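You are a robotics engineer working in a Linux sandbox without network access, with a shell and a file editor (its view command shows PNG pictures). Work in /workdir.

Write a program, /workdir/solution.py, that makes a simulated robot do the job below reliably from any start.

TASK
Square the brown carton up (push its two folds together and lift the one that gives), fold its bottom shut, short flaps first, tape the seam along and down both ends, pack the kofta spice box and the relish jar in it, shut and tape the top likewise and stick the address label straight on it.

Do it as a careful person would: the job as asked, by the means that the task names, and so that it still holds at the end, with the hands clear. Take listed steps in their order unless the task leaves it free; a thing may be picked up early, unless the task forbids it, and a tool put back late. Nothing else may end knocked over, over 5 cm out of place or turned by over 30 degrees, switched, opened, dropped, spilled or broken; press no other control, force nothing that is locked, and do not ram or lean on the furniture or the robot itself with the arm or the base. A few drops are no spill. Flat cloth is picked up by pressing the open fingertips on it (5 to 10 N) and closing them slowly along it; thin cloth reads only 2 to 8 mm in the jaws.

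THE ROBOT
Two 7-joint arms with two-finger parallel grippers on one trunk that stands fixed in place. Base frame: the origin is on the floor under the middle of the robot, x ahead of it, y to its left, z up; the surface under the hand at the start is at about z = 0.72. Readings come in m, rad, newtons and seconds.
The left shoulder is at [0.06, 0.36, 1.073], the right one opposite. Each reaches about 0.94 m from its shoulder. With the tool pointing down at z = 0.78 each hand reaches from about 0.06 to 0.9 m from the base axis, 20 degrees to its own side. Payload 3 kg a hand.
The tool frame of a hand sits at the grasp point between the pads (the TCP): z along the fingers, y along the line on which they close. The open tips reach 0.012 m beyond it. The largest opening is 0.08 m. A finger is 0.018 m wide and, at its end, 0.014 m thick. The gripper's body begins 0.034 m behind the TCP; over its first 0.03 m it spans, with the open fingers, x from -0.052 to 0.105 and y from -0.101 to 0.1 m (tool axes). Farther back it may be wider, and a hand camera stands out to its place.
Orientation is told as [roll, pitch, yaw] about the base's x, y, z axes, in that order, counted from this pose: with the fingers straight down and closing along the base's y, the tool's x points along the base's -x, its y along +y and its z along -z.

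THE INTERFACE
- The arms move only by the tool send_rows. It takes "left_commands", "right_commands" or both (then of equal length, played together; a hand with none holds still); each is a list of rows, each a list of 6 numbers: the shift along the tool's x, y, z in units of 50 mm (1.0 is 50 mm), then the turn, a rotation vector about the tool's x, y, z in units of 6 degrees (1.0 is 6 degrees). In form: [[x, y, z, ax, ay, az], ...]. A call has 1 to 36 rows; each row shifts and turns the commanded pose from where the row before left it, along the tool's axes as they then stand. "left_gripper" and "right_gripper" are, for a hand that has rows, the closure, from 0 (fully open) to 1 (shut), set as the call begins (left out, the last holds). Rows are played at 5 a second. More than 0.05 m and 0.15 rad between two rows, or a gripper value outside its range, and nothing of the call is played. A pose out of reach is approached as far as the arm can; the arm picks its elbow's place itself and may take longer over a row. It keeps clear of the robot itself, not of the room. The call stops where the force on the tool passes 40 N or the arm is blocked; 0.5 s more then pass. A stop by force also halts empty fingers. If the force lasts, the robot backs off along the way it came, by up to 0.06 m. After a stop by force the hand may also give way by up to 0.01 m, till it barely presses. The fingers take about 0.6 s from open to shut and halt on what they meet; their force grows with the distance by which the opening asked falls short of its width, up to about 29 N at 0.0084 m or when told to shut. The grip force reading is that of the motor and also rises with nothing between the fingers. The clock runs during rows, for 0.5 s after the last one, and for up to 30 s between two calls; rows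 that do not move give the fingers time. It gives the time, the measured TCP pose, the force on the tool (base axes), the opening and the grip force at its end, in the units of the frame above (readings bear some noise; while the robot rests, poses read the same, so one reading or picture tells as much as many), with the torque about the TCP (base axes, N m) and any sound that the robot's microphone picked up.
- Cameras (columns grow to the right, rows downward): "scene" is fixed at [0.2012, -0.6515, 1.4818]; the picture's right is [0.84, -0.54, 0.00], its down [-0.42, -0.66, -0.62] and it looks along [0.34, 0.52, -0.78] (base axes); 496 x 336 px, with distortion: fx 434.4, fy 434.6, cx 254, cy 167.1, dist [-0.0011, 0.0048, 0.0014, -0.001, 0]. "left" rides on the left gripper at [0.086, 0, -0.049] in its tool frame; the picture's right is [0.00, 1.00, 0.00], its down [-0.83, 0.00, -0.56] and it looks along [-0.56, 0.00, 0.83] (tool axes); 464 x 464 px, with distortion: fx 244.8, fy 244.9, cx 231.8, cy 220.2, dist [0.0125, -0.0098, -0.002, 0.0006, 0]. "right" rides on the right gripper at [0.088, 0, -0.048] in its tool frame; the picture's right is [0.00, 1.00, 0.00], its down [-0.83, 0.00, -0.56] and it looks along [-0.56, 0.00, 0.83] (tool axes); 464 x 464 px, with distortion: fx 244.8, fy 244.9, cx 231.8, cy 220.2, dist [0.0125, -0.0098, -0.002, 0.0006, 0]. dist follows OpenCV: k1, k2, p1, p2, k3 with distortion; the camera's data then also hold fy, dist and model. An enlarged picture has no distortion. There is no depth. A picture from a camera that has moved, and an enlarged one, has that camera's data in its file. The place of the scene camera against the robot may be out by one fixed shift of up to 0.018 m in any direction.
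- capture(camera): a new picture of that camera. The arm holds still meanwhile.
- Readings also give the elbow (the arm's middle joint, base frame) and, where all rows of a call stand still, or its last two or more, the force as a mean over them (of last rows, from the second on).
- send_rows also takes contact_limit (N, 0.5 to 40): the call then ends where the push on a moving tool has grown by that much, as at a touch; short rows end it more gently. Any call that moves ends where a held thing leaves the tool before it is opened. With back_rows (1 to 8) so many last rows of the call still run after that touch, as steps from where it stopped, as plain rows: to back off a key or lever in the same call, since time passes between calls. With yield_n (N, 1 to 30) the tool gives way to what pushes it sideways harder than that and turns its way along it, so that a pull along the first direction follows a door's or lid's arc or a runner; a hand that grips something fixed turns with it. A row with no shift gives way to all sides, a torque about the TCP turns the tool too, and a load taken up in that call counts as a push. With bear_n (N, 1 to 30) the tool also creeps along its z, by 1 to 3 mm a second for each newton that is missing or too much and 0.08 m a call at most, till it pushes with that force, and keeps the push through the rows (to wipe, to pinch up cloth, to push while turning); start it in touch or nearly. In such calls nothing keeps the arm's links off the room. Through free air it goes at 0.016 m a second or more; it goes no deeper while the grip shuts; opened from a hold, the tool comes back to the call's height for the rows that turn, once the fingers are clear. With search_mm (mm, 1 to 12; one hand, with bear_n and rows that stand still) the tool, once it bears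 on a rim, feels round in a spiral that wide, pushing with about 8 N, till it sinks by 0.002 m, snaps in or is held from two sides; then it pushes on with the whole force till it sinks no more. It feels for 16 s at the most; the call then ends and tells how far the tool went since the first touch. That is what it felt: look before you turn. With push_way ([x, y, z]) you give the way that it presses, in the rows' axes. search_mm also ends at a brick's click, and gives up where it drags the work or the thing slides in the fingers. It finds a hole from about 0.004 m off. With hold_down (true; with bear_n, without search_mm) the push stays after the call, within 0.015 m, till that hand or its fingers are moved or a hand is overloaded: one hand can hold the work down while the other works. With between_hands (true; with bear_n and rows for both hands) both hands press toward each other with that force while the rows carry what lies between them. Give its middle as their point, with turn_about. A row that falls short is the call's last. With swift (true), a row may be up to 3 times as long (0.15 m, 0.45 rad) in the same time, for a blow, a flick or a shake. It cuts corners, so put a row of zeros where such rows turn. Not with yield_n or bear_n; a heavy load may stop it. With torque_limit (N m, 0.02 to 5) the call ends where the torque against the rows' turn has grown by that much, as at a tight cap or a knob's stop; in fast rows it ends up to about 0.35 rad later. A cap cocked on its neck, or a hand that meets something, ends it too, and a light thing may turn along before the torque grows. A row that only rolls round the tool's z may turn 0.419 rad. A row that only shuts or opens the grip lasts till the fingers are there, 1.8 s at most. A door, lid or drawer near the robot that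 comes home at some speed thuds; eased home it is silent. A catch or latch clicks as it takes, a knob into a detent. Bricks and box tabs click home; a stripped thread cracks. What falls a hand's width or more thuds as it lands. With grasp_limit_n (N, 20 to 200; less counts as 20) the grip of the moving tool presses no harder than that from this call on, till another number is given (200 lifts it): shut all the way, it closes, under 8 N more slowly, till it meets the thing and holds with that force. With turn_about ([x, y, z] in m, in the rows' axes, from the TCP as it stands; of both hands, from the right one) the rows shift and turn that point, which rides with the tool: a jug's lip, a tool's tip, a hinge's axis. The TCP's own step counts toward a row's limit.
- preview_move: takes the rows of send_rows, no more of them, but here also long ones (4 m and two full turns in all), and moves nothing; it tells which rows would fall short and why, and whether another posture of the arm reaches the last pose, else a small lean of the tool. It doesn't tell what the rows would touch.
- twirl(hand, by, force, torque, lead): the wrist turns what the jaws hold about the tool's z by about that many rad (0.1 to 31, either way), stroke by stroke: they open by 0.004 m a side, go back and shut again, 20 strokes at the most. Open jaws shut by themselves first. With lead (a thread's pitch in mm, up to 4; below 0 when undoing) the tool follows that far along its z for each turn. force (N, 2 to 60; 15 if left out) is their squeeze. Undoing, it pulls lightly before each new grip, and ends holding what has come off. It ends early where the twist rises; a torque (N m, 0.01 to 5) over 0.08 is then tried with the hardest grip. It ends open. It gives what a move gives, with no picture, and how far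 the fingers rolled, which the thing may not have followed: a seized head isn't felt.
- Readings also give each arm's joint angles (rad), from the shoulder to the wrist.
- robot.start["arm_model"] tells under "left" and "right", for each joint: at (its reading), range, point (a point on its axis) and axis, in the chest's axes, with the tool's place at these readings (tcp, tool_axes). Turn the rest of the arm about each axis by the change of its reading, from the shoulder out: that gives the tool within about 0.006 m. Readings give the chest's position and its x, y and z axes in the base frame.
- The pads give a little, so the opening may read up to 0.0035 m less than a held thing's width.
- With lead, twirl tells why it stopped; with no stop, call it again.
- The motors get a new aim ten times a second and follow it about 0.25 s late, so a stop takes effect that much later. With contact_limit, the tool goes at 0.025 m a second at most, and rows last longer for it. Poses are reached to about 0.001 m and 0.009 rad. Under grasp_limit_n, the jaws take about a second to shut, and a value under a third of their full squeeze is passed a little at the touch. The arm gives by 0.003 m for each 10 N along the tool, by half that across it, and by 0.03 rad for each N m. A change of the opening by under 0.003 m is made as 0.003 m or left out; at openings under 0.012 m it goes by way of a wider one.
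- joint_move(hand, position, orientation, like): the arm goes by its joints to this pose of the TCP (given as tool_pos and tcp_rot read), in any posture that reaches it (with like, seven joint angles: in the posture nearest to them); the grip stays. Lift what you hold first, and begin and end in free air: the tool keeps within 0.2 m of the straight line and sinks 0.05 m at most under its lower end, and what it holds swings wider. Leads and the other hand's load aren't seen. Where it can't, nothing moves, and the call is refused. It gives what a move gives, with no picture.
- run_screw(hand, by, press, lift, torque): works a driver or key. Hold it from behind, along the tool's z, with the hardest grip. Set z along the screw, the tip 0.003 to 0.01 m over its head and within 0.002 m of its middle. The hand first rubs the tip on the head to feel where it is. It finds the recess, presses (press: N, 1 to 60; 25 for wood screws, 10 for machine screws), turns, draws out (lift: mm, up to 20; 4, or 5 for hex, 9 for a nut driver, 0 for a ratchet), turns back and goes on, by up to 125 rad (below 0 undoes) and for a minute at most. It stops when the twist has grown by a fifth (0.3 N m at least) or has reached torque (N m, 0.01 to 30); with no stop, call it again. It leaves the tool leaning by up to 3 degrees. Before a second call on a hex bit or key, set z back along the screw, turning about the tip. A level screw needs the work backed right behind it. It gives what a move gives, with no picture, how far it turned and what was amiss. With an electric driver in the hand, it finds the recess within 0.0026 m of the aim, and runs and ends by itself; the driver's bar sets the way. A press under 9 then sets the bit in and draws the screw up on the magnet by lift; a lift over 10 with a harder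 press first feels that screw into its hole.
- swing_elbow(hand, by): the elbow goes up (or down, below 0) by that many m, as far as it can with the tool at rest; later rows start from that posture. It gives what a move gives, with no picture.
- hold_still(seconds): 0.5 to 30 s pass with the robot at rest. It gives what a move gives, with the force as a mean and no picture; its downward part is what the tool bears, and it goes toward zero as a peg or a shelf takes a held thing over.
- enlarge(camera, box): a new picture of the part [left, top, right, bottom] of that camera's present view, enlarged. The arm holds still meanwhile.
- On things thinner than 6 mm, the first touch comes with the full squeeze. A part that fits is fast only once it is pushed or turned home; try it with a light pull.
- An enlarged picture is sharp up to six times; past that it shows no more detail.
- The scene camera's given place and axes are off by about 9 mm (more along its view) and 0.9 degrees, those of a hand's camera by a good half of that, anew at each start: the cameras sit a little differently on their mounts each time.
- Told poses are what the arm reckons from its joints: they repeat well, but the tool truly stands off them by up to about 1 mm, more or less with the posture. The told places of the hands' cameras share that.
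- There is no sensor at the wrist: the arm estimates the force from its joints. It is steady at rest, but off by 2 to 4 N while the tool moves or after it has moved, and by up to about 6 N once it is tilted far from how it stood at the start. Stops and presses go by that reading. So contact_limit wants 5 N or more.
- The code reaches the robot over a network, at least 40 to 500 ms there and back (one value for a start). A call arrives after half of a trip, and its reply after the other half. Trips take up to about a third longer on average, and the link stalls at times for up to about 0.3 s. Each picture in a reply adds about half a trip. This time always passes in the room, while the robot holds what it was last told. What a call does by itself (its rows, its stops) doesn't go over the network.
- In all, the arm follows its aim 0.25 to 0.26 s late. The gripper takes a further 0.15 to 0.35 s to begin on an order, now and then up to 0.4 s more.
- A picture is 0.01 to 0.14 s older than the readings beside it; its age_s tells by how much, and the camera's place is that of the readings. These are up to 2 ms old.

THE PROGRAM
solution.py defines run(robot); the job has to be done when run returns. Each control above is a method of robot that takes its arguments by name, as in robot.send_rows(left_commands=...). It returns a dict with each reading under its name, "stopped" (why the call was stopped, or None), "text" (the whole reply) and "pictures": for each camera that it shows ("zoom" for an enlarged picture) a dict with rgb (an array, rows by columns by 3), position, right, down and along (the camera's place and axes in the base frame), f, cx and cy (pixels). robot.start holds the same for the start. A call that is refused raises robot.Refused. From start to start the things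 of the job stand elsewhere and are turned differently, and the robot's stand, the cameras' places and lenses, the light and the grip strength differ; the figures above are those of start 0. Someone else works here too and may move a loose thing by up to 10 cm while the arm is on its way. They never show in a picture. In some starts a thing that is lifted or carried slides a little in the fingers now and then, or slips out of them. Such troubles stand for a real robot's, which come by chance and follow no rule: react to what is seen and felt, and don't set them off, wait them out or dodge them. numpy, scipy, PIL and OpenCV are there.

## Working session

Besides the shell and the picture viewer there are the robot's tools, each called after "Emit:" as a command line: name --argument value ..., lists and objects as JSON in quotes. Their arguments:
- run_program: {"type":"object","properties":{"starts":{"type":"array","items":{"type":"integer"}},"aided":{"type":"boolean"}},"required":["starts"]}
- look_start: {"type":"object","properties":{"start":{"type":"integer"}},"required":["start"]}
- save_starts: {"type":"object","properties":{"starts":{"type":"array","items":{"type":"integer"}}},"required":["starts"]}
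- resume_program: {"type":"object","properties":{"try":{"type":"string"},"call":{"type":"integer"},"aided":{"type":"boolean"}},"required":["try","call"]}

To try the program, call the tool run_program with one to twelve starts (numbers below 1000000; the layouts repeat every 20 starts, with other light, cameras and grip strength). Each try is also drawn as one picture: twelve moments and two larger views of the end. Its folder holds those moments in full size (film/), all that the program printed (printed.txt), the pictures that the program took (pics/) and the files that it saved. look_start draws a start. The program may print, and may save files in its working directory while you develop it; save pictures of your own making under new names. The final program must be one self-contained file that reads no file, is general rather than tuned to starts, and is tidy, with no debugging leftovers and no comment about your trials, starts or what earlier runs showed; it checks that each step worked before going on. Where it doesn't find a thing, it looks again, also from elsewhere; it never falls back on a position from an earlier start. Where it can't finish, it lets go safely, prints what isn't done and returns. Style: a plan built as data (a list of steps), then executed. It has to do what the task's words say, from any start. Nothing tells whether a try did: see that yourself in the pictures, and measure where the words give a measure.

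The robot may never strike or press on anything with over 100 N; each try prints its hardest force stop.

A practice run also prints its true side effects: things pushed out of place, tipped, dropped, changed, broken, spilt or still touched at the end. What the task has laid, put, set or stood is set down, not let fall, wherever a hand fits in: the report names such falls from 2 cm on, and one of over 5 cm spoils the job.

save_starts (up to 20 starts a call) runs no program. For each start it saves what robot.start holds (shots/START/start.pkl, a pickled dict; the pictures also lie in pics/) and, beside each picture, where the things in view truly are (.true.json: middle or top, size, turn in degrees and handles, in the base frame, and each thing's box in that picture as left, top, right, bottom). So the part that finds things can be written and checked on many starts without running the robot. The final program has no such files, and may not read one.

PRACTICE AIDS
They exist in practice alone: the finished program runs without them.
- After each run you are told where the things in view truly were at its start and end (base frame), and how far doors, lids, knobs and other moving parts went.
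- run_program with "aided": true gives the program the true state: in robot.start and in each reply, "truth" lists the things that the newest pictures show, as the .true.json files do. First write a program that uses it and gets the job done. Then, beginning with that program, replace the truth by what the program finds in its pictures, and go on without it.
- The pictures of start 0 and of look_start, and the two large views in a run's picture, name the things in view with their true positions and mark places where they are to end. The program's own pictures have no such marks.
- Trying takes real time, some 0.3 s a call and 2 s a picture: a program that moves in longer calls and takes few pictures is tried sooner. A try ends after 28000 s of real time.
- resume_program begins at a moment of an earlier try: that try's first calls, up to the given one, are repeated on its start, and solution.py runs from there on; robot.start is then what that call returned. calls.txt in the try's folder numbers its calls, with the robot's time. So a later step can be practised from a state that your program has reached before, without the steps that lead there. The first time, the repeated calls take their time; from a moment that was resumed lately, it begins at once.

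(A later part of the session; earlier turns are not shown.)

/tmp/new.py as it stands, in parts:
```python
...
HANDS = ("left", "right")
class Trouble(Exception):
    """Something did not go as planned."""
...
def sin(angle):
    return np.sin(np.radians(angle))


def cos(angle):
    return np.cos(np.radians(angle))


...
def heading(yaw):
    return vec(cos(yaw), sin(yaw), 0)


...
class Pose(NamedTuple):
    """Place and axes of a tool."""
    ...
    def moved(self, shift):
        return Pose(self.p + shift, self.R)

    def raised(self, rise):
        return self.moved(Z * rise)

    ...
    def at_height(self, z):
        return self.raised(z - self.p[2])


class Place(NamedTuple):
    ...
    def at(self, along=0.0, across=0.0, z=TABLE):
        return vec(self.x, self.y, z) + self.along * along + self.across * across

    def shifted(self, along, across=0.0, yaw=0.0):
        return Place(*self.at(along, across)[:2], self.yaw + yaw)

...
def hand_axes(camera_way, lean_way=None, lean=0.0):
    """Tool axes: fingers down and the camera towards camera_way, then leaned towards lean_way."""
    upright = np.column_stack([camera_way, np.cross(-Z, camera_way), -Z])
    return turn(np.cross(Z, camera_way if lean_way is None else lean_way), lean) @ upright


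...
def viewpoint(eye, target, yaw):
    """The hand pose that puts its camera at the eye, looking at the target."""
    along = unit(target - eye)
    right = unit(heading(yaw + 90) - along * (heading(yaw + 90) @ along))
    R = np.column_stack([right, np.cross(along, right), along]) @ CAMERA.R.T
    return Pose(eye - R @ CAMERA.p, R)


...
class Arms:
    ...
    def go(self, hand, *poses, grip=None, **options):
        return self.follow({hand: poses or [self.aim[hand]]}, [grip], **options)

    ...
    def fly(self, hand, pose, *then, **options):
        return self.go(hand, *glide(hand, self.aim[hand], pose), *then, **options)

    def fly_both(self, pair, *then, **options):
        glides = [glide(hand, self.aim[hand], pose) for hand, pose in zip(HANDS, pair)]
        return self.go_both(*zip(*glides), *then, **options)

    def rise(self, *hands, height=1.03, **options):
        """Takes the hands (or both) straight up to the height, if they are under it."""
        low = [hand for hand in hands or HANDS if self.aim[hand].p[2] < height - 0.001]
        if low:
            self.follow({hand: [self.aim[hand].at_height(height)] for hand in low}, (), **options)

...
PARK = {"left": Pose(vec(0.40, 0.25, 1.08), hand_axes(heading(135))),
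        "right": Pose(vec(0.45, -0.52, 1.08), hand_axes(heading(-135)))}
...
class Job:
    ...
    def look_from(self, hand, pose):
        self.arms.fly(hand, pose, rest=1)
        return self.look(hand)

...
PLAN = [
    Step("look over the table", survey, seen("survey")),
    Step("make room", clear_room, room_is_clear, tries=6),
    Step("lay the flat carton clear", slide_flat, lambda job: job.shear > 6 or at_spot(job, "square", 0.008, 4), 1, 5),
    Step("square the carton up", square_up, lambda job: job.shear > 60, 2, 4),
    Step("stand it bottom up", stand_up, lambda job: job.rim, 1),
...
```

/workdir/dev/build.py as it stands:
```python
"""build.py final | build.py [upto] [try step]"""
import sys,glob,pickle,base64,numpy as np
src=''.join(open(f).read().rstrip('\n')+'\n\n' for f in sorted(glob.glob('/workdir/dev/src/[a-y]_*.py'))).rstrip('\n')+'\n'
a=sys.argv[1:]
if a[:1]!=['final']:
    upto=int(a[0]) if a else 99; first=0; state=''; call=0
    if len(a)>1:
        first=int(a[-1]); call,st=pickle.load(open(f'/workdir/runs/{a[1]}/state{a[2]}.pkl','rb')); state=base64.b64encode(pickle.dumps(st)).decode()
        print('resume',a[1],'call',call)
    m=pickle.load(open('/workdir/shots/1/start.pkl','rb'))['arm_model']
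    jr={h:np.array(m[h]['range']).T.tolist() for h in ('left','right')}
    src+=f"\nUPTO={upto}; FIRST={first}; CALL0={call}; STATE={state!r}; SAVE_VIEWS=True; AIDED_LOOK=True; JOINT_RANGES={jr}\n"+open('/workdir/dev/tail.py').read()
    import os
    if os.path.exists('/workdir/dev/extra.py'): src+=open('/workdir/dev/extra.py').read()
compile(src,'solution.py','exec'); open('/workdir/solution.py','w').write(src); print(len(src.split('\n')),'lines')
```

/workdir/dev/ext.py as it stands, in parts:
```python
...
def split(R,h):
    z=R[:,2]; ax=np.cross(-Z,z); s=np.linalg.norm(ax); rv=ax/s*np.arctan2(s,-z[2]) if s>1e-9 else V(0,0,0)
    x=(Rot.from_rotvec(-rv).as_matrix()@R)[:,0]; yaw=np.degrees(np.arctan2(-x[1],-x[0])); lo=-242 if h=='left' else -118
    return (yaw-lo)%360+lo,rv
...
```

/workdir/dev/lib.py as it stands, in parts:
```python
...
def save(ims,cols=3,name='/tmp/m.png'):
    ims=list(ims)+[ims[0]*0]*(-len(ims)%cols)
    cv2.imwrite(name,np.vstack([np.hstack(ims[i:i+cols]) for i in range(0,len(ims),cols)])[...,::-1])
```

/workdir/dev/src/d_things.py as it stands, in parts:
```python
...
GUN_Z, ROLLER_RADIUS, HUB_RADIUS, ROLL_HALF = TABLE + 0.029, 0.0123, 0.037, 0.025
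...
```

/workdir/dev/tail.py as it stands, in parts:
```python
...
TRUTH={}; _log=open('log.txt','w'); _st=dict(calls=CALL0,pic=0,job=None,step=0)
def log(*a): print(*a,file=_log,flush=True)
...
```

View /workdir/runs/123_start262/film.png

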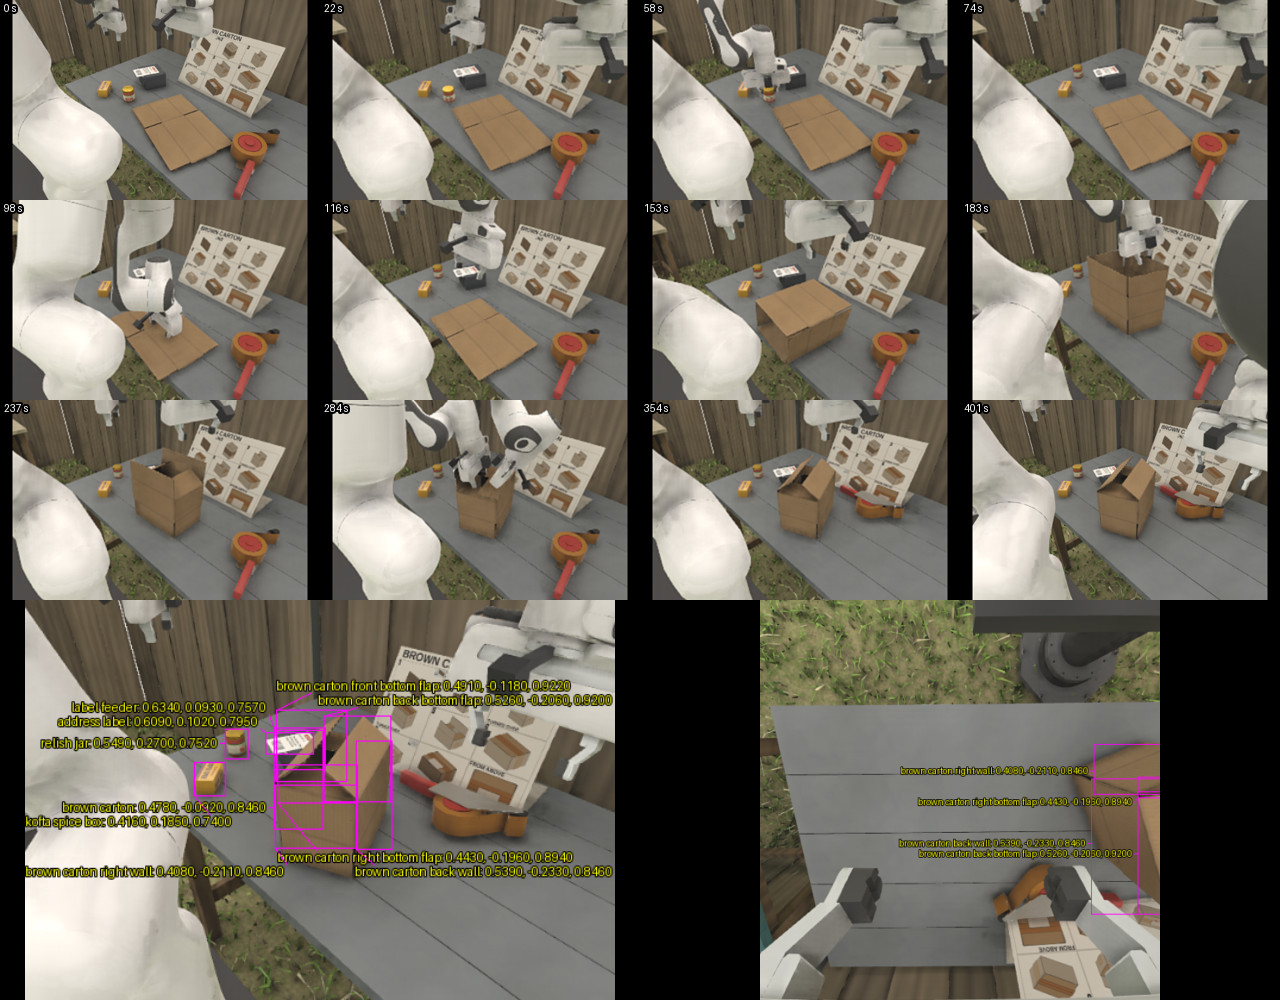

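```bash
cd /workdir/runs/123_start262; tail -42 calls.txt | tr '\n' ';'; ls pics | grep png | tail -16; cd /workdir/dev; cat src/d_things.py
```

```text
141 316.2 s send_rows;142 319.4 s send_rows;143 319.6 s capture;144 321.0 s send_rows;145 321.2 s capture;146 324.6 s send_rows;147 326.8 s send_rows;148 327.0 s capture;149 332.8 s send_rows;150 335.4 s send_rows;151 338.3 s send_rows;152 340.5 s send_rows;153 342.8 s send_rows;154 344.0 s send_rows;155 349.4 s send_rows;156 350.4 s joint_move;157 351.4 s joint_move;158 353.8 s send_rows;159 353.9 s capture;160 354.2 s capture;161 362.3 s send_rows;162 362.4 s capture;163 365.8 s send_rows;164 365.9 s capture;165 370.1 s send_rows;166 370.2 s capture;167 373.6 s send_rows;168 373.8 s capture;169 376.9 s send_rows;170 377.8 s joint_move;171 378.8 s joint_move;172 381.3 s send_rows;173 381.4 s capture;174 381.6 s capture;175 390.2 s send_rows;176 390.4 s capture;177 393.6 s send_rows;178 393.8 s capture;179 397.1 s send_rows;180 397.2 s capture;181 400.7 s send_rows;182 400.8 s capture;169_right.png
176_right.png
178_right.png
181_right.png
194_left.png
195_right.png
197_right.png
199_right.png
201_right.png
204_right.png
209_left.png
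210_right.png
212_right.png
215_right.png
217_right.png
219_right.png

# ---------------------------------------------------------------- shapes of the things

RIGHT_SIDE, FAR_END, LEFT_SIDE, NEAR_END = range(4)
LONG, SHORT = (RIGHT_SIDE, LEFT_SIDE), (FAR_END, NEAR_END)
OPEN, SHUT = (0, 0, 0, 0), (90, 90, 90, 90)      # flap angles, in that order
GUN_ROLLER = vec(0.1412, -0.0502, 0)             # gun axes: handle to nose, towards the blade, up when it lies
GUN_ROLL = vec(0.036, 0.009, 0)
GUN_HANDLE = ((-0.153, -0.019), (-0.0282, -0.0062), (-0.015, 0.015))
GUN_Z, ROLLER_RADIUS, HUB_RADIUS, ROLL_HALF = TABLE + 0.029, 0.0123, 0.037, 0.025
LEAFLET_WIDTH, LEAFLET_HEIGHT, LEAFLET_LEAN = 0.42, 0.32, 35


def hand_blocks(pose, opening=0.0, whole=True):
    """The gripper, and with `whole` its camera and wrist too, as boxes."""
    gap = opening / 2
    spans = [((-0.02, 0.02), (-0.102, 0.102), (-0.105 if whole else -0.06, -0.034))]
    for s in (-1, 1):
        spans += [((-0.01, 0.01), sorted((s * gap, s * (gap + 0.015))), (-0.008, TIP)),
                  ((-0.011, 0.011), sorted((s * (gap + 0.002), s * (gap + 0.027))), (-0.036, -0.008))]
    if whole:
        spans += [((-0.052, -0.02), (-0.017, 0.017), (-0.08, -0.045)), ((0.078, 0.115), (-0.016, 0.016), (-0.083, -0.05)),
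                  ((0.02, 0.09), (-0.01, 0.01), (-0.13, -0.083)), ((-0.046, 0.046), (-0.046, 0.046), (-0.27, -0.105)),
                  ((-0.03, 0.03), (-0.095, 0.095), (-0.158, -0.105))]
    return [Block.spanning(pose.p, pose.R, *span) for span in spans]


def tube_faces(origin, along, across, tube, shear, lower, upper):
    """Both faces of the four walls and eight flaps; the origin is the middle of the first wall's inner face."""
    slant = WIDTH * (along * cos(shear) + across * sin(shear))
    start = origin - along * LENGTH / 2
    ring = [start, start + along * LENGTH, start + along * LENGTH + slant, start + slant, start]
    sense = np.cross(along, across)
    faces = []
    for k in range(4):
        span = ring[k + 1] - ring[k]
        way = unit(span)
        out = np.cross(way, sense)
        half = HEIGHT / 2 - SHORT_DROP * (k % 2)
        gap = way * (0.003 if k % 2 else 0.001)
        middle = ring[k] + out * CARD / 2
        for side in (-CARD / 2, CARD / 2):
            faces.append(quad(middle + out * side - tube * half, span, tube * 2 * half))
            for end, angle in ((-tube, lower[k]), (tube, upper[k])):
                normal = out * cos(angle) + end * sin(angle)
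                faces.append(quad(middle + end * half + gap + normal * side, span - 2 * gap,
                                  FLAP * (end * cos(angle) - out * sin(angle))))
    return faces


def lying_faces(values):
    """The carton on a long wall: that wall's place, then how far it is opened."""
    place = Place(*values[:3])
    shear = values[3] if len(values) > 3 else 2.0
    return tube_faces(place.at(z=TABLE + CARD), place.along, Z, place.across, shear, OPEN, OPEN)


def standing_faces(values, rim):
    """The carton with its upper hinges at `rim`: place, angle between the walls, the four upper flaps."""
    place, shear = Place(*values[:3]), values[3]
    origin = place.at(-WIDTH / 2 * cos(shear), -WIDTH / 2 * sin(shear), rim - HEIGHT / 2)
    return tube_faces(origin, place.along, place.across, Z, shear, OPEN if rim == RIM_INVERTED else SHUT, values[4:8])


def label_faces(values, z=LABEL_Z):
    place = Place(*values[:3])
    return [quad(place.at(-LABEL_LENGTH / 2, -LABEL_WIDTH / 2, z), place.along * LABEL_LENGTH, place.across * LABEL_WIDTH)]


def leaflet_faces(place):
    """The leaflet's foot, as it shows on a chart of the table."""
    return [quad(place.at(0, -LEAFLET_WIDTH / 2), place.across * LEAFLET_WIDTH, place.along * 0.08)]


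def lid_faces(values):
    return [disc(vec(values[0], values[1], TABLE + JAR_HEIGHT), JAR_RADIUS - 0.001)]


def gun_faces(values):
    """The gun's red parts: handle and hub."""
    place = Place(*values)
    hub = disc(place.at(*GUN_ROLL[:2], GUN_Z + ROLL_HALF), HUB_RADIUS, 28)
    return Block.spanning(place.at(z=GUN_Z), place.axes, *GUN_HANDLE).faces() + [hub]


def blocks_of(name, place):
    """A thing on the table (of the carton, its flat state) as boxes to keep clear of."""
    if name == "carton":
        return [Block.standing(place, (-0.112, 0.262), (-0.127, 0.127), (0, 0.013))]
    if name == "jar":
        return [Block.standing(place.shifted(0, 0, yaw), (-0.026, 0.026), (-0.014, 0.014), (0, JAR_HEIGHT))
                for yaw in (0, 60, 120)]
    if name == "box":
        return [Block(place.at(z=TABLE + BOX_SIZE[2] / 2), place.axes, BOX_SIZE / 2)]
    if name == "gun":
        roll = place.shifted(*GUN_ROLL[:2])
        handle = Block.standing(place, *GUN_HANDLE[:2], (0, 0.045))
        nose = Block.standing(place, (0.08, 0.155), (-0.063, -0.015), (0, 0.056))
        return [Block.standing(roll.shifted(0, 0, yaw), (-0.054, 0.054), (-0.023, 0.023), (0, 0.058))
                for yaw in (0, 45, 90, 135)] + [handle, nose]
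    if name == "label":
        return [Block.standing(place, (-0.033, 0.086), (-0.06, 0.06), (0, 0.075)),
                Block.standing(place, (-0.057, -0.033), (-0.038, 0.038), (0.06, 0.076))]
    axes = turn(place.across, LEAFLET_LEAN) @ place.axes
    return [Block.spanning(place.at(), axes, (0, 0.05), (-LEAFLET_WIDTH / 2, LEAFLET_WIDTH / 2), (0, LEAFLET_HEIGHT))]


def standing_block(place, rim, splay):
    half = SIDE + FLAP * sin(max(0, splay))
    return Block.standing(place, (-END, END), (-half, half), (0, rim + FLAP - TABLE))


def block_faces(name, place):
    return [face for block in blocks_of(name, place) for face in block.faces()]


def card_contrast(view):
    return view.warmth, view.brown, view.neutral


def filled(mask, size):
    return cv2.morphologyEx(mask.astype(np.uint8), cv2.MORPH_CLOSE, np.ones((size, size), np.uint8)) > 0


def solid(mask):
    """The mask without its specks and thin lines."""
    return cv2.morphologyEx(mask.astype(np.uint8), cv2.MORPH_OPEN, np.ones((5, 5), np.uint8))


LYING = Outline(lying_faces, card_contrast)
LABEL = Outline(label_faces, lambda v: (v.rgb.min(2), v.white, ~v.white))
JAR = Outline(lid_faces, lambda v: (v.rgb[..., 1] - v.rgb[..., 2], v.yellow, v.free))
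BOX = Outline(lambda values: block_faces("box", Place(*values)), lambda v: (v.warmth, v.warm, v.neutral))
GUN = Outline(gun_faces, lambda v: (v.rgb[..., 0] - 2 * v.rgb[..., 1] + 0.8 * v.rgb[..., 2], v.red, ~v.red))


class Looks(NamedTuple):
    """How to search for a thing: its shape and colour, the level that shows it, the yaws it may have."""
    faces: Callable
    colour: Callable
    z: float
    yaws: range
    least_score: float
    outline: Outline = None


LOOKS = {
    "carton": Looks(lying_faces, lambda v: v.card, TABLE + 0.008, range(-140, -39, 4), 0.5, LYING),
    "label": Looks(label_faces, lambda v: filled(v.white, 7), LABEL_Z, range(-60, 61, 6), 0.45, LABEL),
    "leaflet": Looks(leaflet_faces, lambda v: filled(solid(v.pale & v.free), 61), TABLE + 0.01, range(-24, 25, 2), 0.3),
    "jar": Looks(lid_faces, lambda v: v.yellow, TABLE + JAR_HEIGHT - 0.003, range(1), 0.45, JAR),
    "box": Looks(BOX.faces, lambda v: filled(v.warm, 7), TABLE + 0.03, range(0, 180, 10), 0.45, BOX),
    "gun": Looks(GUN.faces, lambda v: v.red, TABLE + 0.05, range(-180, 180, 5), 0.45, GUN),
}


def find(name, views, near=None, others=(), roughly=False):
    """The thing's place in the views, leaving the faces of other things aside; None if it isn't there."""
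    looks = LOOKS[name]
    large = name in ("carton", "leaflet")
    span = 0.42 if large or name == "gun" else 0.2
    xs, ys = ((0.15, 1.05), (-0.95, 0.65)) if near is None else np.add.outer(near[:2], (-span, span))
    chart = Chart(xs, ys, 0.006 if large else 0.003)
    colour = chart.mean(views, lambda v: looks.colour(v) & ~v.silhouette(others, 1), looks.z)
    for _ in range(4):
        place, score = chart.best_place(colour, looks.faces, looks.yaws)
        if score < looks.least_score:
            break
        if roughly or looks.outline is None:
            return place
        values, found = fit_outline(views, looks.outline, place, (0.02, 0.02, 10), (7, 4, 2.5, 2.5))
        if found > 0.4:
            return Place(*values)
        colour[np.hypot(chart.grid[..., 0] - place.x, chart.grid[..., 1] - place.y) < 0.035] = 0
    return None


def fit_standing(views, rim, guess, shear, flaps):
    """Place, wall angle and upper flap angles of the standing carton, and how well they fit the views."""
    outline = Outline(lambda values: standing_faces(values, rim), card_contrast)
    gains = [view.free * (2.0 * view.brown - 1) for view in views]
    ribs, levels = [view.ribbed for view in views], [view.level for view in views]

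    def refined(values, *reaches):
        return fit_outline(views, outline, values, (0.02, 0.02, 8, 8 if shear < 85 else 1.5, 3, 3, 3, 3), reaches)

    def evidence(values, k):
        """How well the carton fills the brown in the views, and how much flap k's edge looks like a cut through the flutes."""
        faces = outline.faces(values)
        inner, outer = faces[6 * k + 2], faces[6 * k + 5]
        along = np.arange(0, np.linalg.norm(inner[3] - inner[2]), 0.0025)
        edge = ((inner[2] + outer[2]) / 2 + unit(inner[3] - inner[2]) * along[:, None])[None]
        total = 0.0
        for view, gain, rib, level in zip(views, gains, ribs, levels):
            slopes = np.nan_to_num(np.clip(np.gradient(view.sample(level, edge)[0]), -0.15, 0.15))
            flutes = abs((slopes * np.exp(2j * np.pi * along / FLUTE_PITCH)).mean())
            total += gain[view.silhouette(faces)].sum() / 4000 + np.nan_to_num(view.sample(rib, edge)).mean() + 10 * flutes
        return total

    values = vec(*guess, shear, *flaps)
    for reaches in ((20, 12, 7, 4), (7, 4)):
        values, _ = refined(values, *reaches)
        for k in range(0 if flaps is SHUT else 4):
            values = max((np.where(np.arange(8) == 4 + k, angle, values) for angle in range(-70, 93, 2)),
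                         key=partial(evidence, k=k))
    return refined(values, 5, 3, 2.5)


def tape_shows(views, carton, rim):
    """Whether tape, which has another hue than the card, lies all along the seam and down both ends."""
    def contrast(view, line):
        tape, card = ([np.nanmean(view.sample(hue, np.array([line + carton.across * a for a in offsets])), 0)
                       for hue in (view.redness, view.yellowness)] for offsets in ((-0.01, 0.01), (-0.05, 0.05)))
        return np.hypot(*np.nan_to_num(np.subtract(tape, card)))

    seam = np.linspace(carton.at(-0.1, 0, rim), carton.at(0.1, 0, rim), 40)
    ends = [np.linspace(carton.at(end * END, 0, rim - 0.008), carton.at(end * END, 0, rim - 0.035), 10) for end in (1, -1)]
    stretches = [np.max([contrast(view, seam) for view in views], 0), *map(contrast, views, ends)]
    return all((stretch > 0.04).mean() > 0.85 for stretch in stretches)


def handle_in(view):
    """The width of the gun's handle, the row where it ends and how plainly, in a picture from the hand that holds it."""
    red = (view.redness > 0.22) & (view.yellowness < 0.45 * view.redness)
    _, parts = cv2.connectedComponents(solid(red))
    column = int(view.middle[0])
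    fall = -gaussian_filter1d(view.level[340:-4, column - 12:column + 12].mean(1), 1.2, order=1, mode="nearest")
    return vec(((parts == parts[100, column]) & red)[20:60].sum(1).mean(), 340 + fall.argmax(), fall.max())


def has_slid(before, after):
    """Whether the handle lies otherwise in the fingers; its end may be out of view."""
    width, row, _ = np.abs(after - before)
    return width > 45 or (row > 7 and max(before[2], after[2]) > 0.027)


def interior(views, carton):
    """The inside of the upright carton, as each view shows it."""
    points = placed(Chart((-0.1, 0.1), (-0.07, 0.07), 0.002).grid, carton) + Z * (TABLE + 0.045)
    return np.log(np.array([[view.sample(channel, points) for channel in np.moveaxis(view.rgb, -1, 0)] for view in views]) + 0.05)


def changed_area(before, after):
    change = np.abs(np.nan_to_num(after - before)).max(1) > 0.33
    return max(cv2.erode(part.astype(np.uint8), np.ones((4, 4), np.uint8)).sum() for part in change) * 0.002 ** 2


def find_table(views):
    """The table's front left corner, with `along` pointing away from the front edge."""
    chart = Chart((0.2, 0.8), (-0.7, 0.75), 0.004)
    grey = chart.mean(views, lambda v: v.table, TABLE)
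    points, grey = chart.grid[np.isfinite(grey)], grey[np.isfinite(grey)]

    def sharpest_rise(positions, values):
        bins = ((positions - positions.min()) / chart.cell).astype(int)
        profile = np.bincount(bins, values) / np.maximum(np.bincount(bins), 20)
        rise = gaussian_filter1d(profile, 2, order=1, mode="nearest") * (np.cumsum(profile) < 8)
        return rise.max(), positions.min() + chart.cell * (rise.argmax() + 0.5)

    (_, front), yaw = max((sharpest_rise(points @ heading(yaw), grey), yaw) for yaw in np.arange(-12, 12.1, 0.5))
    strip = np.abs(points @ heading(yaw) - front - 0.16) < 0.14
    _, left = sharpest_rise(points[strip] @ heading(yaw - 90), grey[strip])
    return Place(*(heading(yaw) * front + heading(yaw - 90) * left)[:2], yaw)
```

```bash
cd /workdir/runs/123_start262; python -c "
from PIL import Image
fs=['181_right','194_left','195_right','197_right','199_right','201_right']
W=Image.new('RGB',(464*3,464*2))
for i,f in enumerate(fs): W.paste(Image.open(f'pics/{f}.png'),(464*(i%3),464*(i//3)))
W.save('/tmp/m.png')"; ls; ls film; cd /workdir/runs; grep -l "held thing left" */printed.txt | while read f; do echo $f $(grep "held thing left" $f | sed -E 's/Trouble on trying to (.*): stopped in row ([0-9]+) \((\w+).*/[\1 r\2 \3]/') $(tail -1 $f | cut -c1-50); done
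```

```text
calls.txt
film
film.png
pics
printed.txt
solution.py
00_0s.png
01_22s.png
02_58s.png
03_74s.png
04_98s.png
05_116s.png
06_153s.png
07_183s.png
08_237s.png
09_284s.png
10_354s.png
11_401s.png
058_start21/printed.txt NOTE stopped in row 4 (left hand): the held thing left the tool; the commanded pose is now the measured one stopped left stopped in row 4 (left hand): the held thing left the tool; the commanded pose is now the measured one NOTE left hand out of reach, approached as far a
062_start21/printed.txt NOTE stopped in row 4 (left hand): the held thing left the tool; the commanded pose is now the measured one stopped left stopped in row 4 (left hand): the held thing left the tool; the commanded pose is now the measured one NOTE left hand out of reach, approached as far a
080_start22/printed.txt [tape the bottom r7 right] [pack the relish jar r4 right] Stopped, as left hand out of reach, approached as
082_start7/printed.txt [make room r1 left] Stopped, as it doesn't work. Not done: lay the fla
085_start7/printed.txt [make room r5 left] The carton is packed, taped and labelled.
086_start15/printed.txt [tape the bottom r11 right] The carton is packed, taped and labelled.
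086_start5/printed.txt [tape the bottom r9 right] Stopped, as it doesn't work. Not done: tape the bo
087_start5/printed.txt <run_path>.Trouble: stopped in row 7 (right hand): the held thing left the tool; the commanded pose is now the measured one <run_path>.Trouble: stopped in row 7 (right hand):
091_start46/printed.txt [pack the spice box r6 right] The carton is packed, taped and labelled.
091_start52/printed.txt [tape the bottom r17 right] The carton is packed, taped and labelled.
098_start67/printed.txt [make room r8 left] Stopped, as it doesn't work. Not done: stand it bo
098_start68/printed.txt [pack the spice box r8 right] The carton is packed, taped and labelled.
099_start86/printed.txt [make room r5 left] The carton is packed, taped and labelled.
099_start91/printed.txt [pack the relish jar r8 right] The carton is packed, taped and labelled.
101_start107/printed.txt [pack the spice box r6 right] The carton is packed, taped and labelled.
101_start99/printed.txt [tape the bottom r6 right] The carton is packed, taped and labelled.
109_start100/printed.txt [tape the top r7 right] The carton is packed, taped and labelled.
110_start223/printed.txt [make room r5 left] The carton is packed, taped and labelled.
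110_start227/printed.txt [pack the spice box r8 right] The carton is packed, taped and labelled.
111_start239/printed.txt [tape the bottom r17 right] The carton is packed, taped and labelled.
117_start317/printed.txt [pack the spice box r5 right] The carton is packed, taped and labelled.
117_start390/printed.txt [pack the relish jar r5 right] The carton is packed, taped and labelled.
119_start241/printed.txt [tape the bottom r6 right] The carton is packed, taped and labelled.
119_start247/printed.txt [make room r5 left] Stopped, as it doesn't work. Not done: turn it upr
123_start260/printed.txt [tape the bottom r6 right] The carton is packed, taped and labelled.
123_start262/printed.txt [tape the bottom r6 right] Stopped, as the gun is nowhere to be seen. Not don
```

View /tmp/m.png

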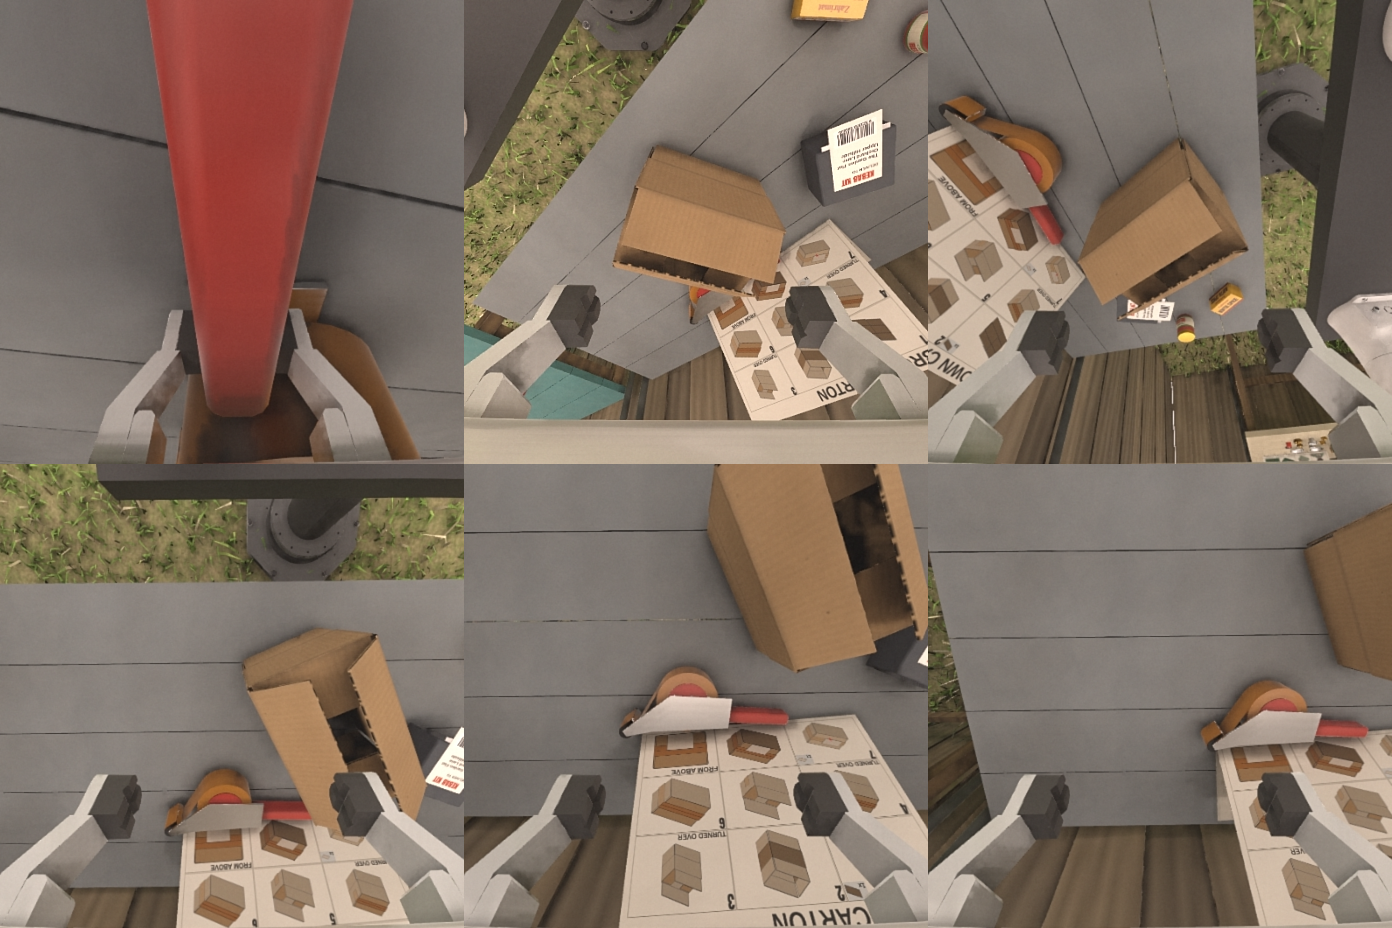

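```bash
cd /workdir/dev; python v9.py 123 260 261 263 264 265 266 267 268 269; cp /tmp/m.png /tmp/m123.png; cd ../runs; for d in 080_start22 101_start99 109_start100 086_start15 086_start5 091_start52; do echo $d; grep -A12 "held thing left" $d/log.txt | grep -E "\*gun|held thing|inhand" | cut -c1-260 | head -3; done; python - <<'EOF'
from PIL import Image
import glob
W=Image.new('RGB',(496*3,336*2))
for i,(d,t) in enumerate((('119_start241',330),('123_start260',350),('123_start262',350),('101_start99',330),('109_start100',700),('080_start22',330))):
    fs=sorted(glob.glob(f'/workdir/runs/{d}/film/*.png')); print(d,[f.split('/')[-1][3:-4] for f in fs])
EOF
```

```text
080_start22
181 397s order:713<tape_seam:1512 |R 542 -454 855 F 2 0 -3 w0.0 e-13 | =  STOP stopped in row 7 (right hand): the held thing left the tool; the commanded pose is now the inhand -49 -14 94 t0
!! TROUBLE Trouble('stopped in row 7 (right hand): the held thing left the tool; the commanded pose is now the measured one') 744
293 671s order:713<rise:769 |R 545 275 916 F -1 1 0 w0.0 e32 | =  STOP stopped in row 4 (right hand): the held thing left the tool; the commanded pose is now the inhand -88 -25 139 t0
101_start99
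141 325s tape_seam:1650<action:2090 |R 547 -592 803 F -0 -0 -2 w0.0 e-1 | =  STOP stopped in row 6 (right hand): the held thing left the tool; the commanded pose is now the inhand -53 -8 40 t0
!! TROUBLE Trouble('stopped in row 6 (right hand): the held thing left the tool; the commanded pose is now the measured one') 780
109_start100
306 678s tape_seam:1674<action:2115 |R 557 -615 811 F -0 1 3 w0.0 e-22 | =  STOP stopped in row 7 (right hand): the held thing left the tool; the commanded pose is now the inhand -30 -20 55 t0
!! TROUBLE Trouble('stopped in row 7 (right hand): the held thing left the tool; the commanded pose is now the measured one') 784
086_start15
142 275s tape_seam:1568<action:1997 |R 623 -566 884 F 2 0 -1 w0.0 e-15 | =  STOP stopped in row 11 (right hand): the held thing left the tool; the commanded pose is now th inhand -72 -15 114 t0
!! TROUBLE Trouble('stopped in row 11 (right hand): the held thing left the tool; the commanded pose is now the measured one') 759
086_start5
191 451s tape_seam:1568<action:1997 |R 576 -431 859 F 3 1 -1 w0.0 e-4 | =  STOP stopped in row 9 (right hand): the held thing left the tool; the commanded pose is now the inhand -36 -59 102 t0
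!! TROUBLE Trouble('stopped in row 9 (right hand): the held thing left the tool; the commanded pose is now the measured one') 759
091_start52
143 312s tape_seam:1596<action:2025 |R 613 -442 920 F -2 1 4 w0.0 e-14 | =  STOP stopped in row 17 (right hand): the held thing left the tool; the commanded pose is now th inhand -127 -77 108 t0
!! TROUBLE Trouble('stopped in row 17 (right hand): the held thing left the tool; the commanded pose is now the measured one') 772
119_start241 ['0s', '55s', '79s', '117s', '172s', '252s', '317s', '442s', '621s', '811s', '903s', '1012s']
123_start260 ['0s', '30s', '79s', '108s', '150s', '226s', '280s', '405s', '506s', '632s', '868s', '952s']
123_start262 ['0s', '22s', '58s', '74s', '98s', '116s', '153s', '183s', '237s', '284s', '354s', '401s']
101_start99 ['0s', '63s', '104s', '169s', '266s', '366s', '507s', '603s', '698s', '776s', '868s', '974s']
109_start100 ['0s', '63s', '101s', '161s', '246s', '348s', '461s', '577s', '663s', '731s', '829s', '934s']
080_start22 ['0s', '57s', '126s', '200s', '279s', '377s', '501s', '590s', '695s', '796s', '948s', '1010s']
```

View /tmp/m123.png

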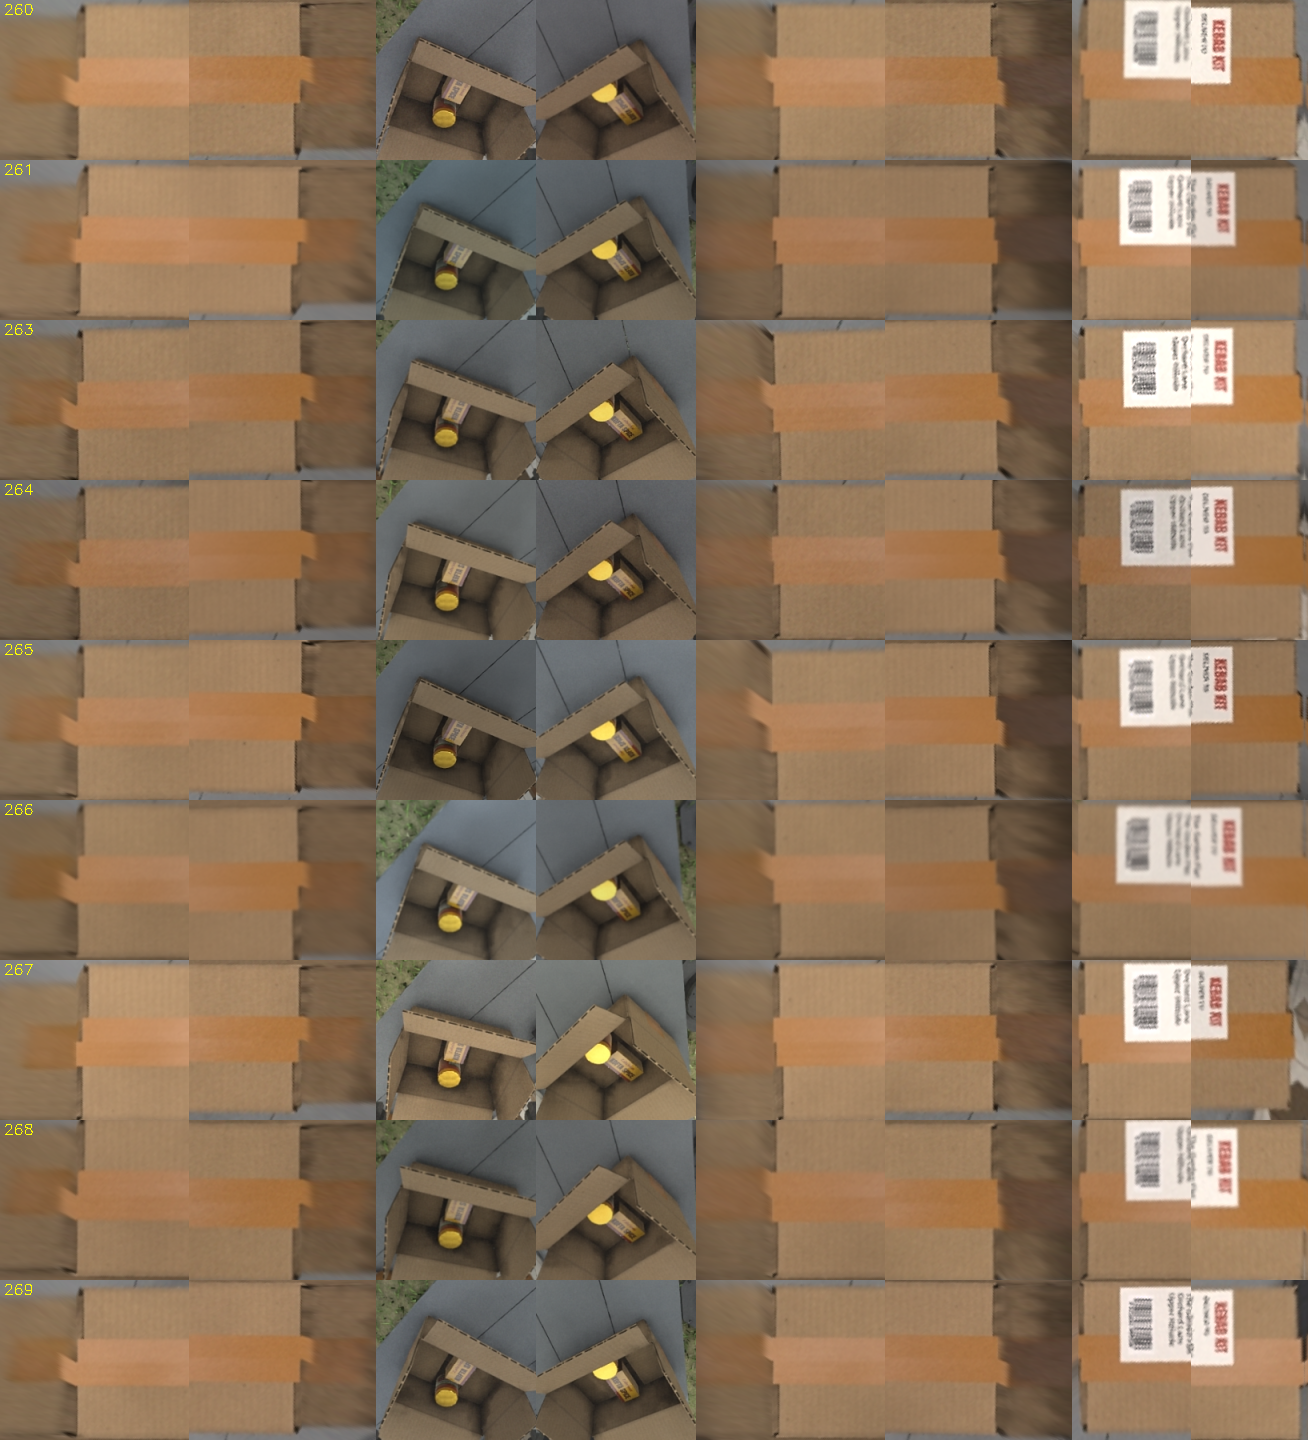

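```bash
cd /workdir/dev; ls -d ../runs/117_*; cat > extra.py <<'EOF'
_rng=np.random.default_rng(int(time.time()))
def has_slid(a,b):
    job=_st['job']; d=_rng.uniform(0,.08)
    job.arms.go('right',job.arms.aim['right'].raised(-d)); job.arms.go('right',grip=.55,rest=8); job.held=None
    p=job.arms.robot.capture(camera='scene')['pictures']['scene']; cv2.imwrite(f"drop{_st['calls']}.png",p['rgb'][...,::-1])
    log('DROP',round(d,3),job.arms.aim['right'].p.round(3),TRUTH.get('red tape gun'))
    raise Trouble('dropped')
EOF
python build.py 10 120_start247 9; cat src/c_view.py | sed -n '/^class Chart/,/^class Outline/p'
```

```text
../runs/117_start232
../runs/117_start235
../runs/117_start317
../runs/117_start349
../runs/117_start352
../runs/117_start374
../runs/117_start380
../runs/117_start386
../runs/117_start390
../runs/117_start394
resume 120_start247 call 128
2185 lines
class Chart:
    """A grid over a level area, to lay views on."""

    def __init__(self, xs, ys, cell):
        self.cell = cell
        self.grid = np.stack(np.meshgrid(np.arange(*xs, cell), np.arange(*ys, cell), [0.0], indexing="ij"), -1)[:, :, 0]

    def mean(self, views, colour, z):
        """How much of the colour the views show on the level z; NaN where none shows it."""
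        layers = np.array([view.sample(colour(view), self.grid + Z * z) for view in views])
        count = np.isfinite(layers).sum(0)
        return np.where(count > 0, np.nansum(layers, 0) / np.maximum(count, 1), np.nan)

    def best_place(self, chart, faces, yaws, rim=0.008):
        """The place where the flat shape is best filled and least surrounded by the charted colour."""
        half = int((max(np.abs(face[:, :2]).max() for face in faces(Place(0, 0))) * 1.5 + rim) / self.cell)
        chart = np.nan_to_num(chart.astype(np.float32), nan=0.25)
        best = (-np.inf, None)
        for yaw in yaws:
            shape = np.zeros((2 * half + 1,) * 2, np.uint8)
            for face in faces(Place(0, 0, yaw)):
                cv2.fillConvexPoly(shape, np.rint((face[:, 1::-1] / self.cell + half) * 16).astype(np.int32), 1, shift=4)
            ring = cv2.dilate(shape, np.ones((3, 3), np.uint8), iterations=int(np.ceil(rim / self.cell))) - shape
            score = cv2.filter2D(chart, -1, (shape / shape.sum() - 0.7 * ring / ring.sum()).astype(np.float32),
                                 borderType=cv2.BORDER_REPLICATE)
            top = np.unravel_index(score.argmax(), score.shape)
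            if score[top] > best[0]:
                best = (score[top], Place(*self.grid[top][:2], yaw))
        return best[1], best[0]
```

Emit:
resume_program --try "120_start247" --call 128 --aided true

```text
start 247: the program ran to its end; ended at 460 s after 96 calls; force stops 0; side effects: none; picture: runs/124_start247/film.png
truly, at the start (base frame, m): brown carton middle [0.489, -0.215, 0.722], turned -86.0 degrees; kofta spice box middle [0.405, 0.08, 0.74], turned 60.0 degrees; brown carton inside top [0.444, -0.219, 0.798], turned -86.0 degrees; relish jar middle [0.4, -0.021, 0.752], turned 126.0 degrees; address label middle [0.587, -0.024, 0.795], turned -91.0 degrees; label feeder middle [0.613, -0.025, 0.757], turned -91.0 degrees; brown carton back bottom flap middle [0.411, -0.371, 0.731], turned to 0.0 degrees (shut 90.0, open 0.0); brown carton back wall middle [0.5, -0.365, 0.731], turned to 178.0 degrees (shut 90.0, open 0.0); red tape gun middle [0.477, -0.559, 0.749], turned 11.0 degrees; brown carton back top flap middle [0.588, -0.358, 0.731], turned to 0.0 degrees (shut 90.0, open 0.0); brown carton front bottom flap middle [0.4, -0.222, 0.722], turned to 0.0 degrees (shut 90.0, open 0.0); brown carton left bottom flap middle [0.402, -0.186, 0.728], turned to 0.0 degrees (shut 90.0, open 0.0); brown carton left top flap middle [0.571, -0.174, 0.728], turned to 0.0 degrees (shut 90.0, open 0.0); brown carton left wall middle [0.486, -0.18, 0.728], turned to 2.0 degrees (shut 90.0, open 0.0); brown carton front top flap middle [0.577, -0.209, 0.722], turned to 0.0 degrees (shut 90.0, open 0.0)
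truly, at the end (base frame, m): brown carton middle [0.44, -0.167, 0.846], turned -149.0 degrees; kofta spice box middle [0.405, 0.08, 0.74], turned 60.0 degrees; relish jar middle [0.55, 0.15, 0.752], turned 127.0 degrees; address label middle [0.587, -0.024, 0.795], turned -91.0 degrees; brown carton front bottom flap middle [0.455, -0.192, 0.921], turned to 51.6 degrees (shut 90.0, open 0.0); brown carton back bottom flap middle [0.498, -0.276, 0.92], turned to 52.5 degrees (shut 90.0, open 0.0); brown carton right bottom flap middle [0.414, -0.273, 0.894], turned to 88.7 degrees (shut 90.0, open 0.0); brown carton right wall middle [0.381, -0.292, 0.846], turned to 87.6 degrees (shut 90.0, open 0.0); brown carton left bottom flap middle [0.539, -0.195, 0.894], turned to 88.7 degrees (shut 90.0, open 0.0); brown carton back wall middle [0.514, -0.302, 0.846], turned to 92.4 degrees (shut 90.0, open 0.0); brown carton front top flap middle [0.44, -0.168, 0.758], turned to 1.7 degrees (shut 90.0, open 0.0); brown carton right top flap middle [0.381, -0.292, 0.762], turned to -0.0 degrees (shut 90.0, open 0.0); brown carton back top flap middle [0.513, -0.301, 0.758], turned to 1.7 degrees (shut 90.0, open 0.0); red tape gun middle [0.638, -0.271, 0.749], turned -118.0 degrees
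truly, parts that move: brown carton back bottom flap turns from 90 (shut) to 0 (open) degrees: 0 at the start, -19.5 to 90.5 on the way, 52.5 at the end; brown carton back wall turns from 90 (shut) to 0 (open) degrees: 178 at the start, 45 to 178 on the way, 92.4 at the end; brown carton back top flap turns from 90 (shut) to 0 (open) degrees: 0 at the start, 0 to 4.5 on the way, 1.7 at the end; brown carton front bottom flap turns from 90 (shut) to 0 (open) degrees: 0 at the start, -2.4 to 90 on the way, 51.6 at the end; brown carton left bottom flap turns from 90 (shut) to 0 (open) degrees: 0 at the start, 0 to 114.5 on the way, 88.7 at the end; brown carton left top flap turns from 90 (shut) to 0 (open) degrees: 0 at the start, 0 to 0 on the way, 0 at the end; brown carton left wall turns from 90 (shut) to 0 (open) degrees: 2 at the start, 2 to 135.1 on the way, 87.6 at the end; brown carton front top flap turns from 90 (shut) to 0 (open) degrees: 0 at the start, -1.6 to 3.2 on the way, 1.7 at the end
Trouble on trying to tape the bottom: dropped
Trouble on trying to tape the bottom: the right hand can't get at the gun
Trouble on trying to tape the bottom: the right hand can't get at the gun
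Trouble on trying to tape the bottom: the right hand can't get at the gun
Trouble on trying to tape the bottom: the right hand can't get at the gun
Trouble on trying to tape the bottom: the right hand can't get at the gun
Trouble on trying to tape the bottom: the right hand can't get at the gun
Stopped, as it doesn't work. Not done: tape the bottom; turn it upright; spread the top open; pack the spice b
```

```bash
cd /workdir/runs/124_start247; grep -E "DROP|TROUBLE" log.txt | cut -c1-260; python - <<'EOF'
from PIL import Image
import glob
fs=sorted(glob.glob('drop*.png')); W=Image.new('RGB',(372*4,252*((len(fs)+3)//4)))
for i,f in enumerate(fs): W.paste(Image.open(f).resize((372,252)),(372*(i%4),252*(i//4)))
W.save('/tmp/m.png')
EOF
```

```text
DROP 0.069 [ 0.554 -0.374  1.043] {'name': 'red tape gun', 'centre': [0.574, -0.368, 1.011], 'size': [0.307, 0.125, 0.058], 'yaw': 27.0, 'tilt': 90, 'foot_top_z': [0.852, 1.17], 'handles': [[0.55, -0.38, 1.103]]}
!! TROUBLE Trouble('dropped') 2184
!! TROUBLE Trouble("the right hand can't get at the gun") 50
!! TROUBLE Trouble("the right hand can't get at the gun") 50
!! TROUBLE Trouble("the right hand can't get at the gun") 50
!! TROUBLE Trouble("the right hand can't get at the gun") 50
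!! TROUBLE Trouble("the right hand can't get at the gun") 50
!! TROUBLE Trouble("the right hand can't get at the gun") 50
```

View /tmp/m.png

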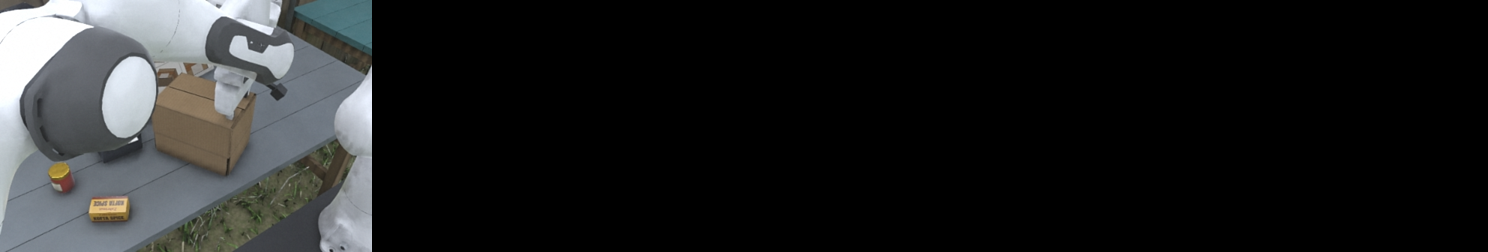

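```bash
cd /workdir/dev
cat > extra.py <<'EOF'
def _overturn(job):
    arms,home=job.arms,job.places['gun']; job.gun_home=home
    arms.fly_both([PARK[h] for h in HANDS])
    grasp=Pose(home.at(-.135,-.0172,GUN_Z-.003),hand_axes(-home.along))
    arms.fly('right',grasp.at_height(1.03),grasp.raised(.06),grip=.3); arms.go('right',grasp,rest=1); arms.go('right',grip=1,rest=4)
    def snap():
        for c in ('scene','right'):
            p=arms.robot.capture(camera=c)['pictures'][c]; cv2.imwrite(f"snap{_st['calls']}.png",p['rgb'][...,::-1])
        log('GUN',TRUTH.get('red tape gun'))
    arms.go('right',grasp.moved(home.along*.07+Z*.2),grasp.moved(home.along*.15+Z*.3),step=.02,rest=2); snap()
    goal=home._replace(yaw=-90).shifted(.02)
    def laying(a): return Pose(goal.at(.153-.288*cos(a),.0172,GUN_Z-.003+.288*sin(a)),hand_axes(goal.along,-goal.along,a*.7))
    arms.fly('right',laying(72).raised(.02),step=.02,spin=5,rest=2); snap()
    arms.go('right',*map(laying,np.linspace(72,0,13)),step=.015,rest=2); snap()
    arms.go('right',grip=.3,rest=4); arms.rise('right')
    for yaw in (0,90):
        job.look_from('right',viewpoint(goal.at(z=1.1)-heading(yaw)*.05,goal.at(),yaw))
    snap()
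    raise KeyError('stop')
PLAN[9]=PLAN[9]._replace(action=_overturn); FULL=list(PLAN)
EOF
python build.py 10 120_start247 9
```

```text
resume 120_start247 call 128
2198 lines
```

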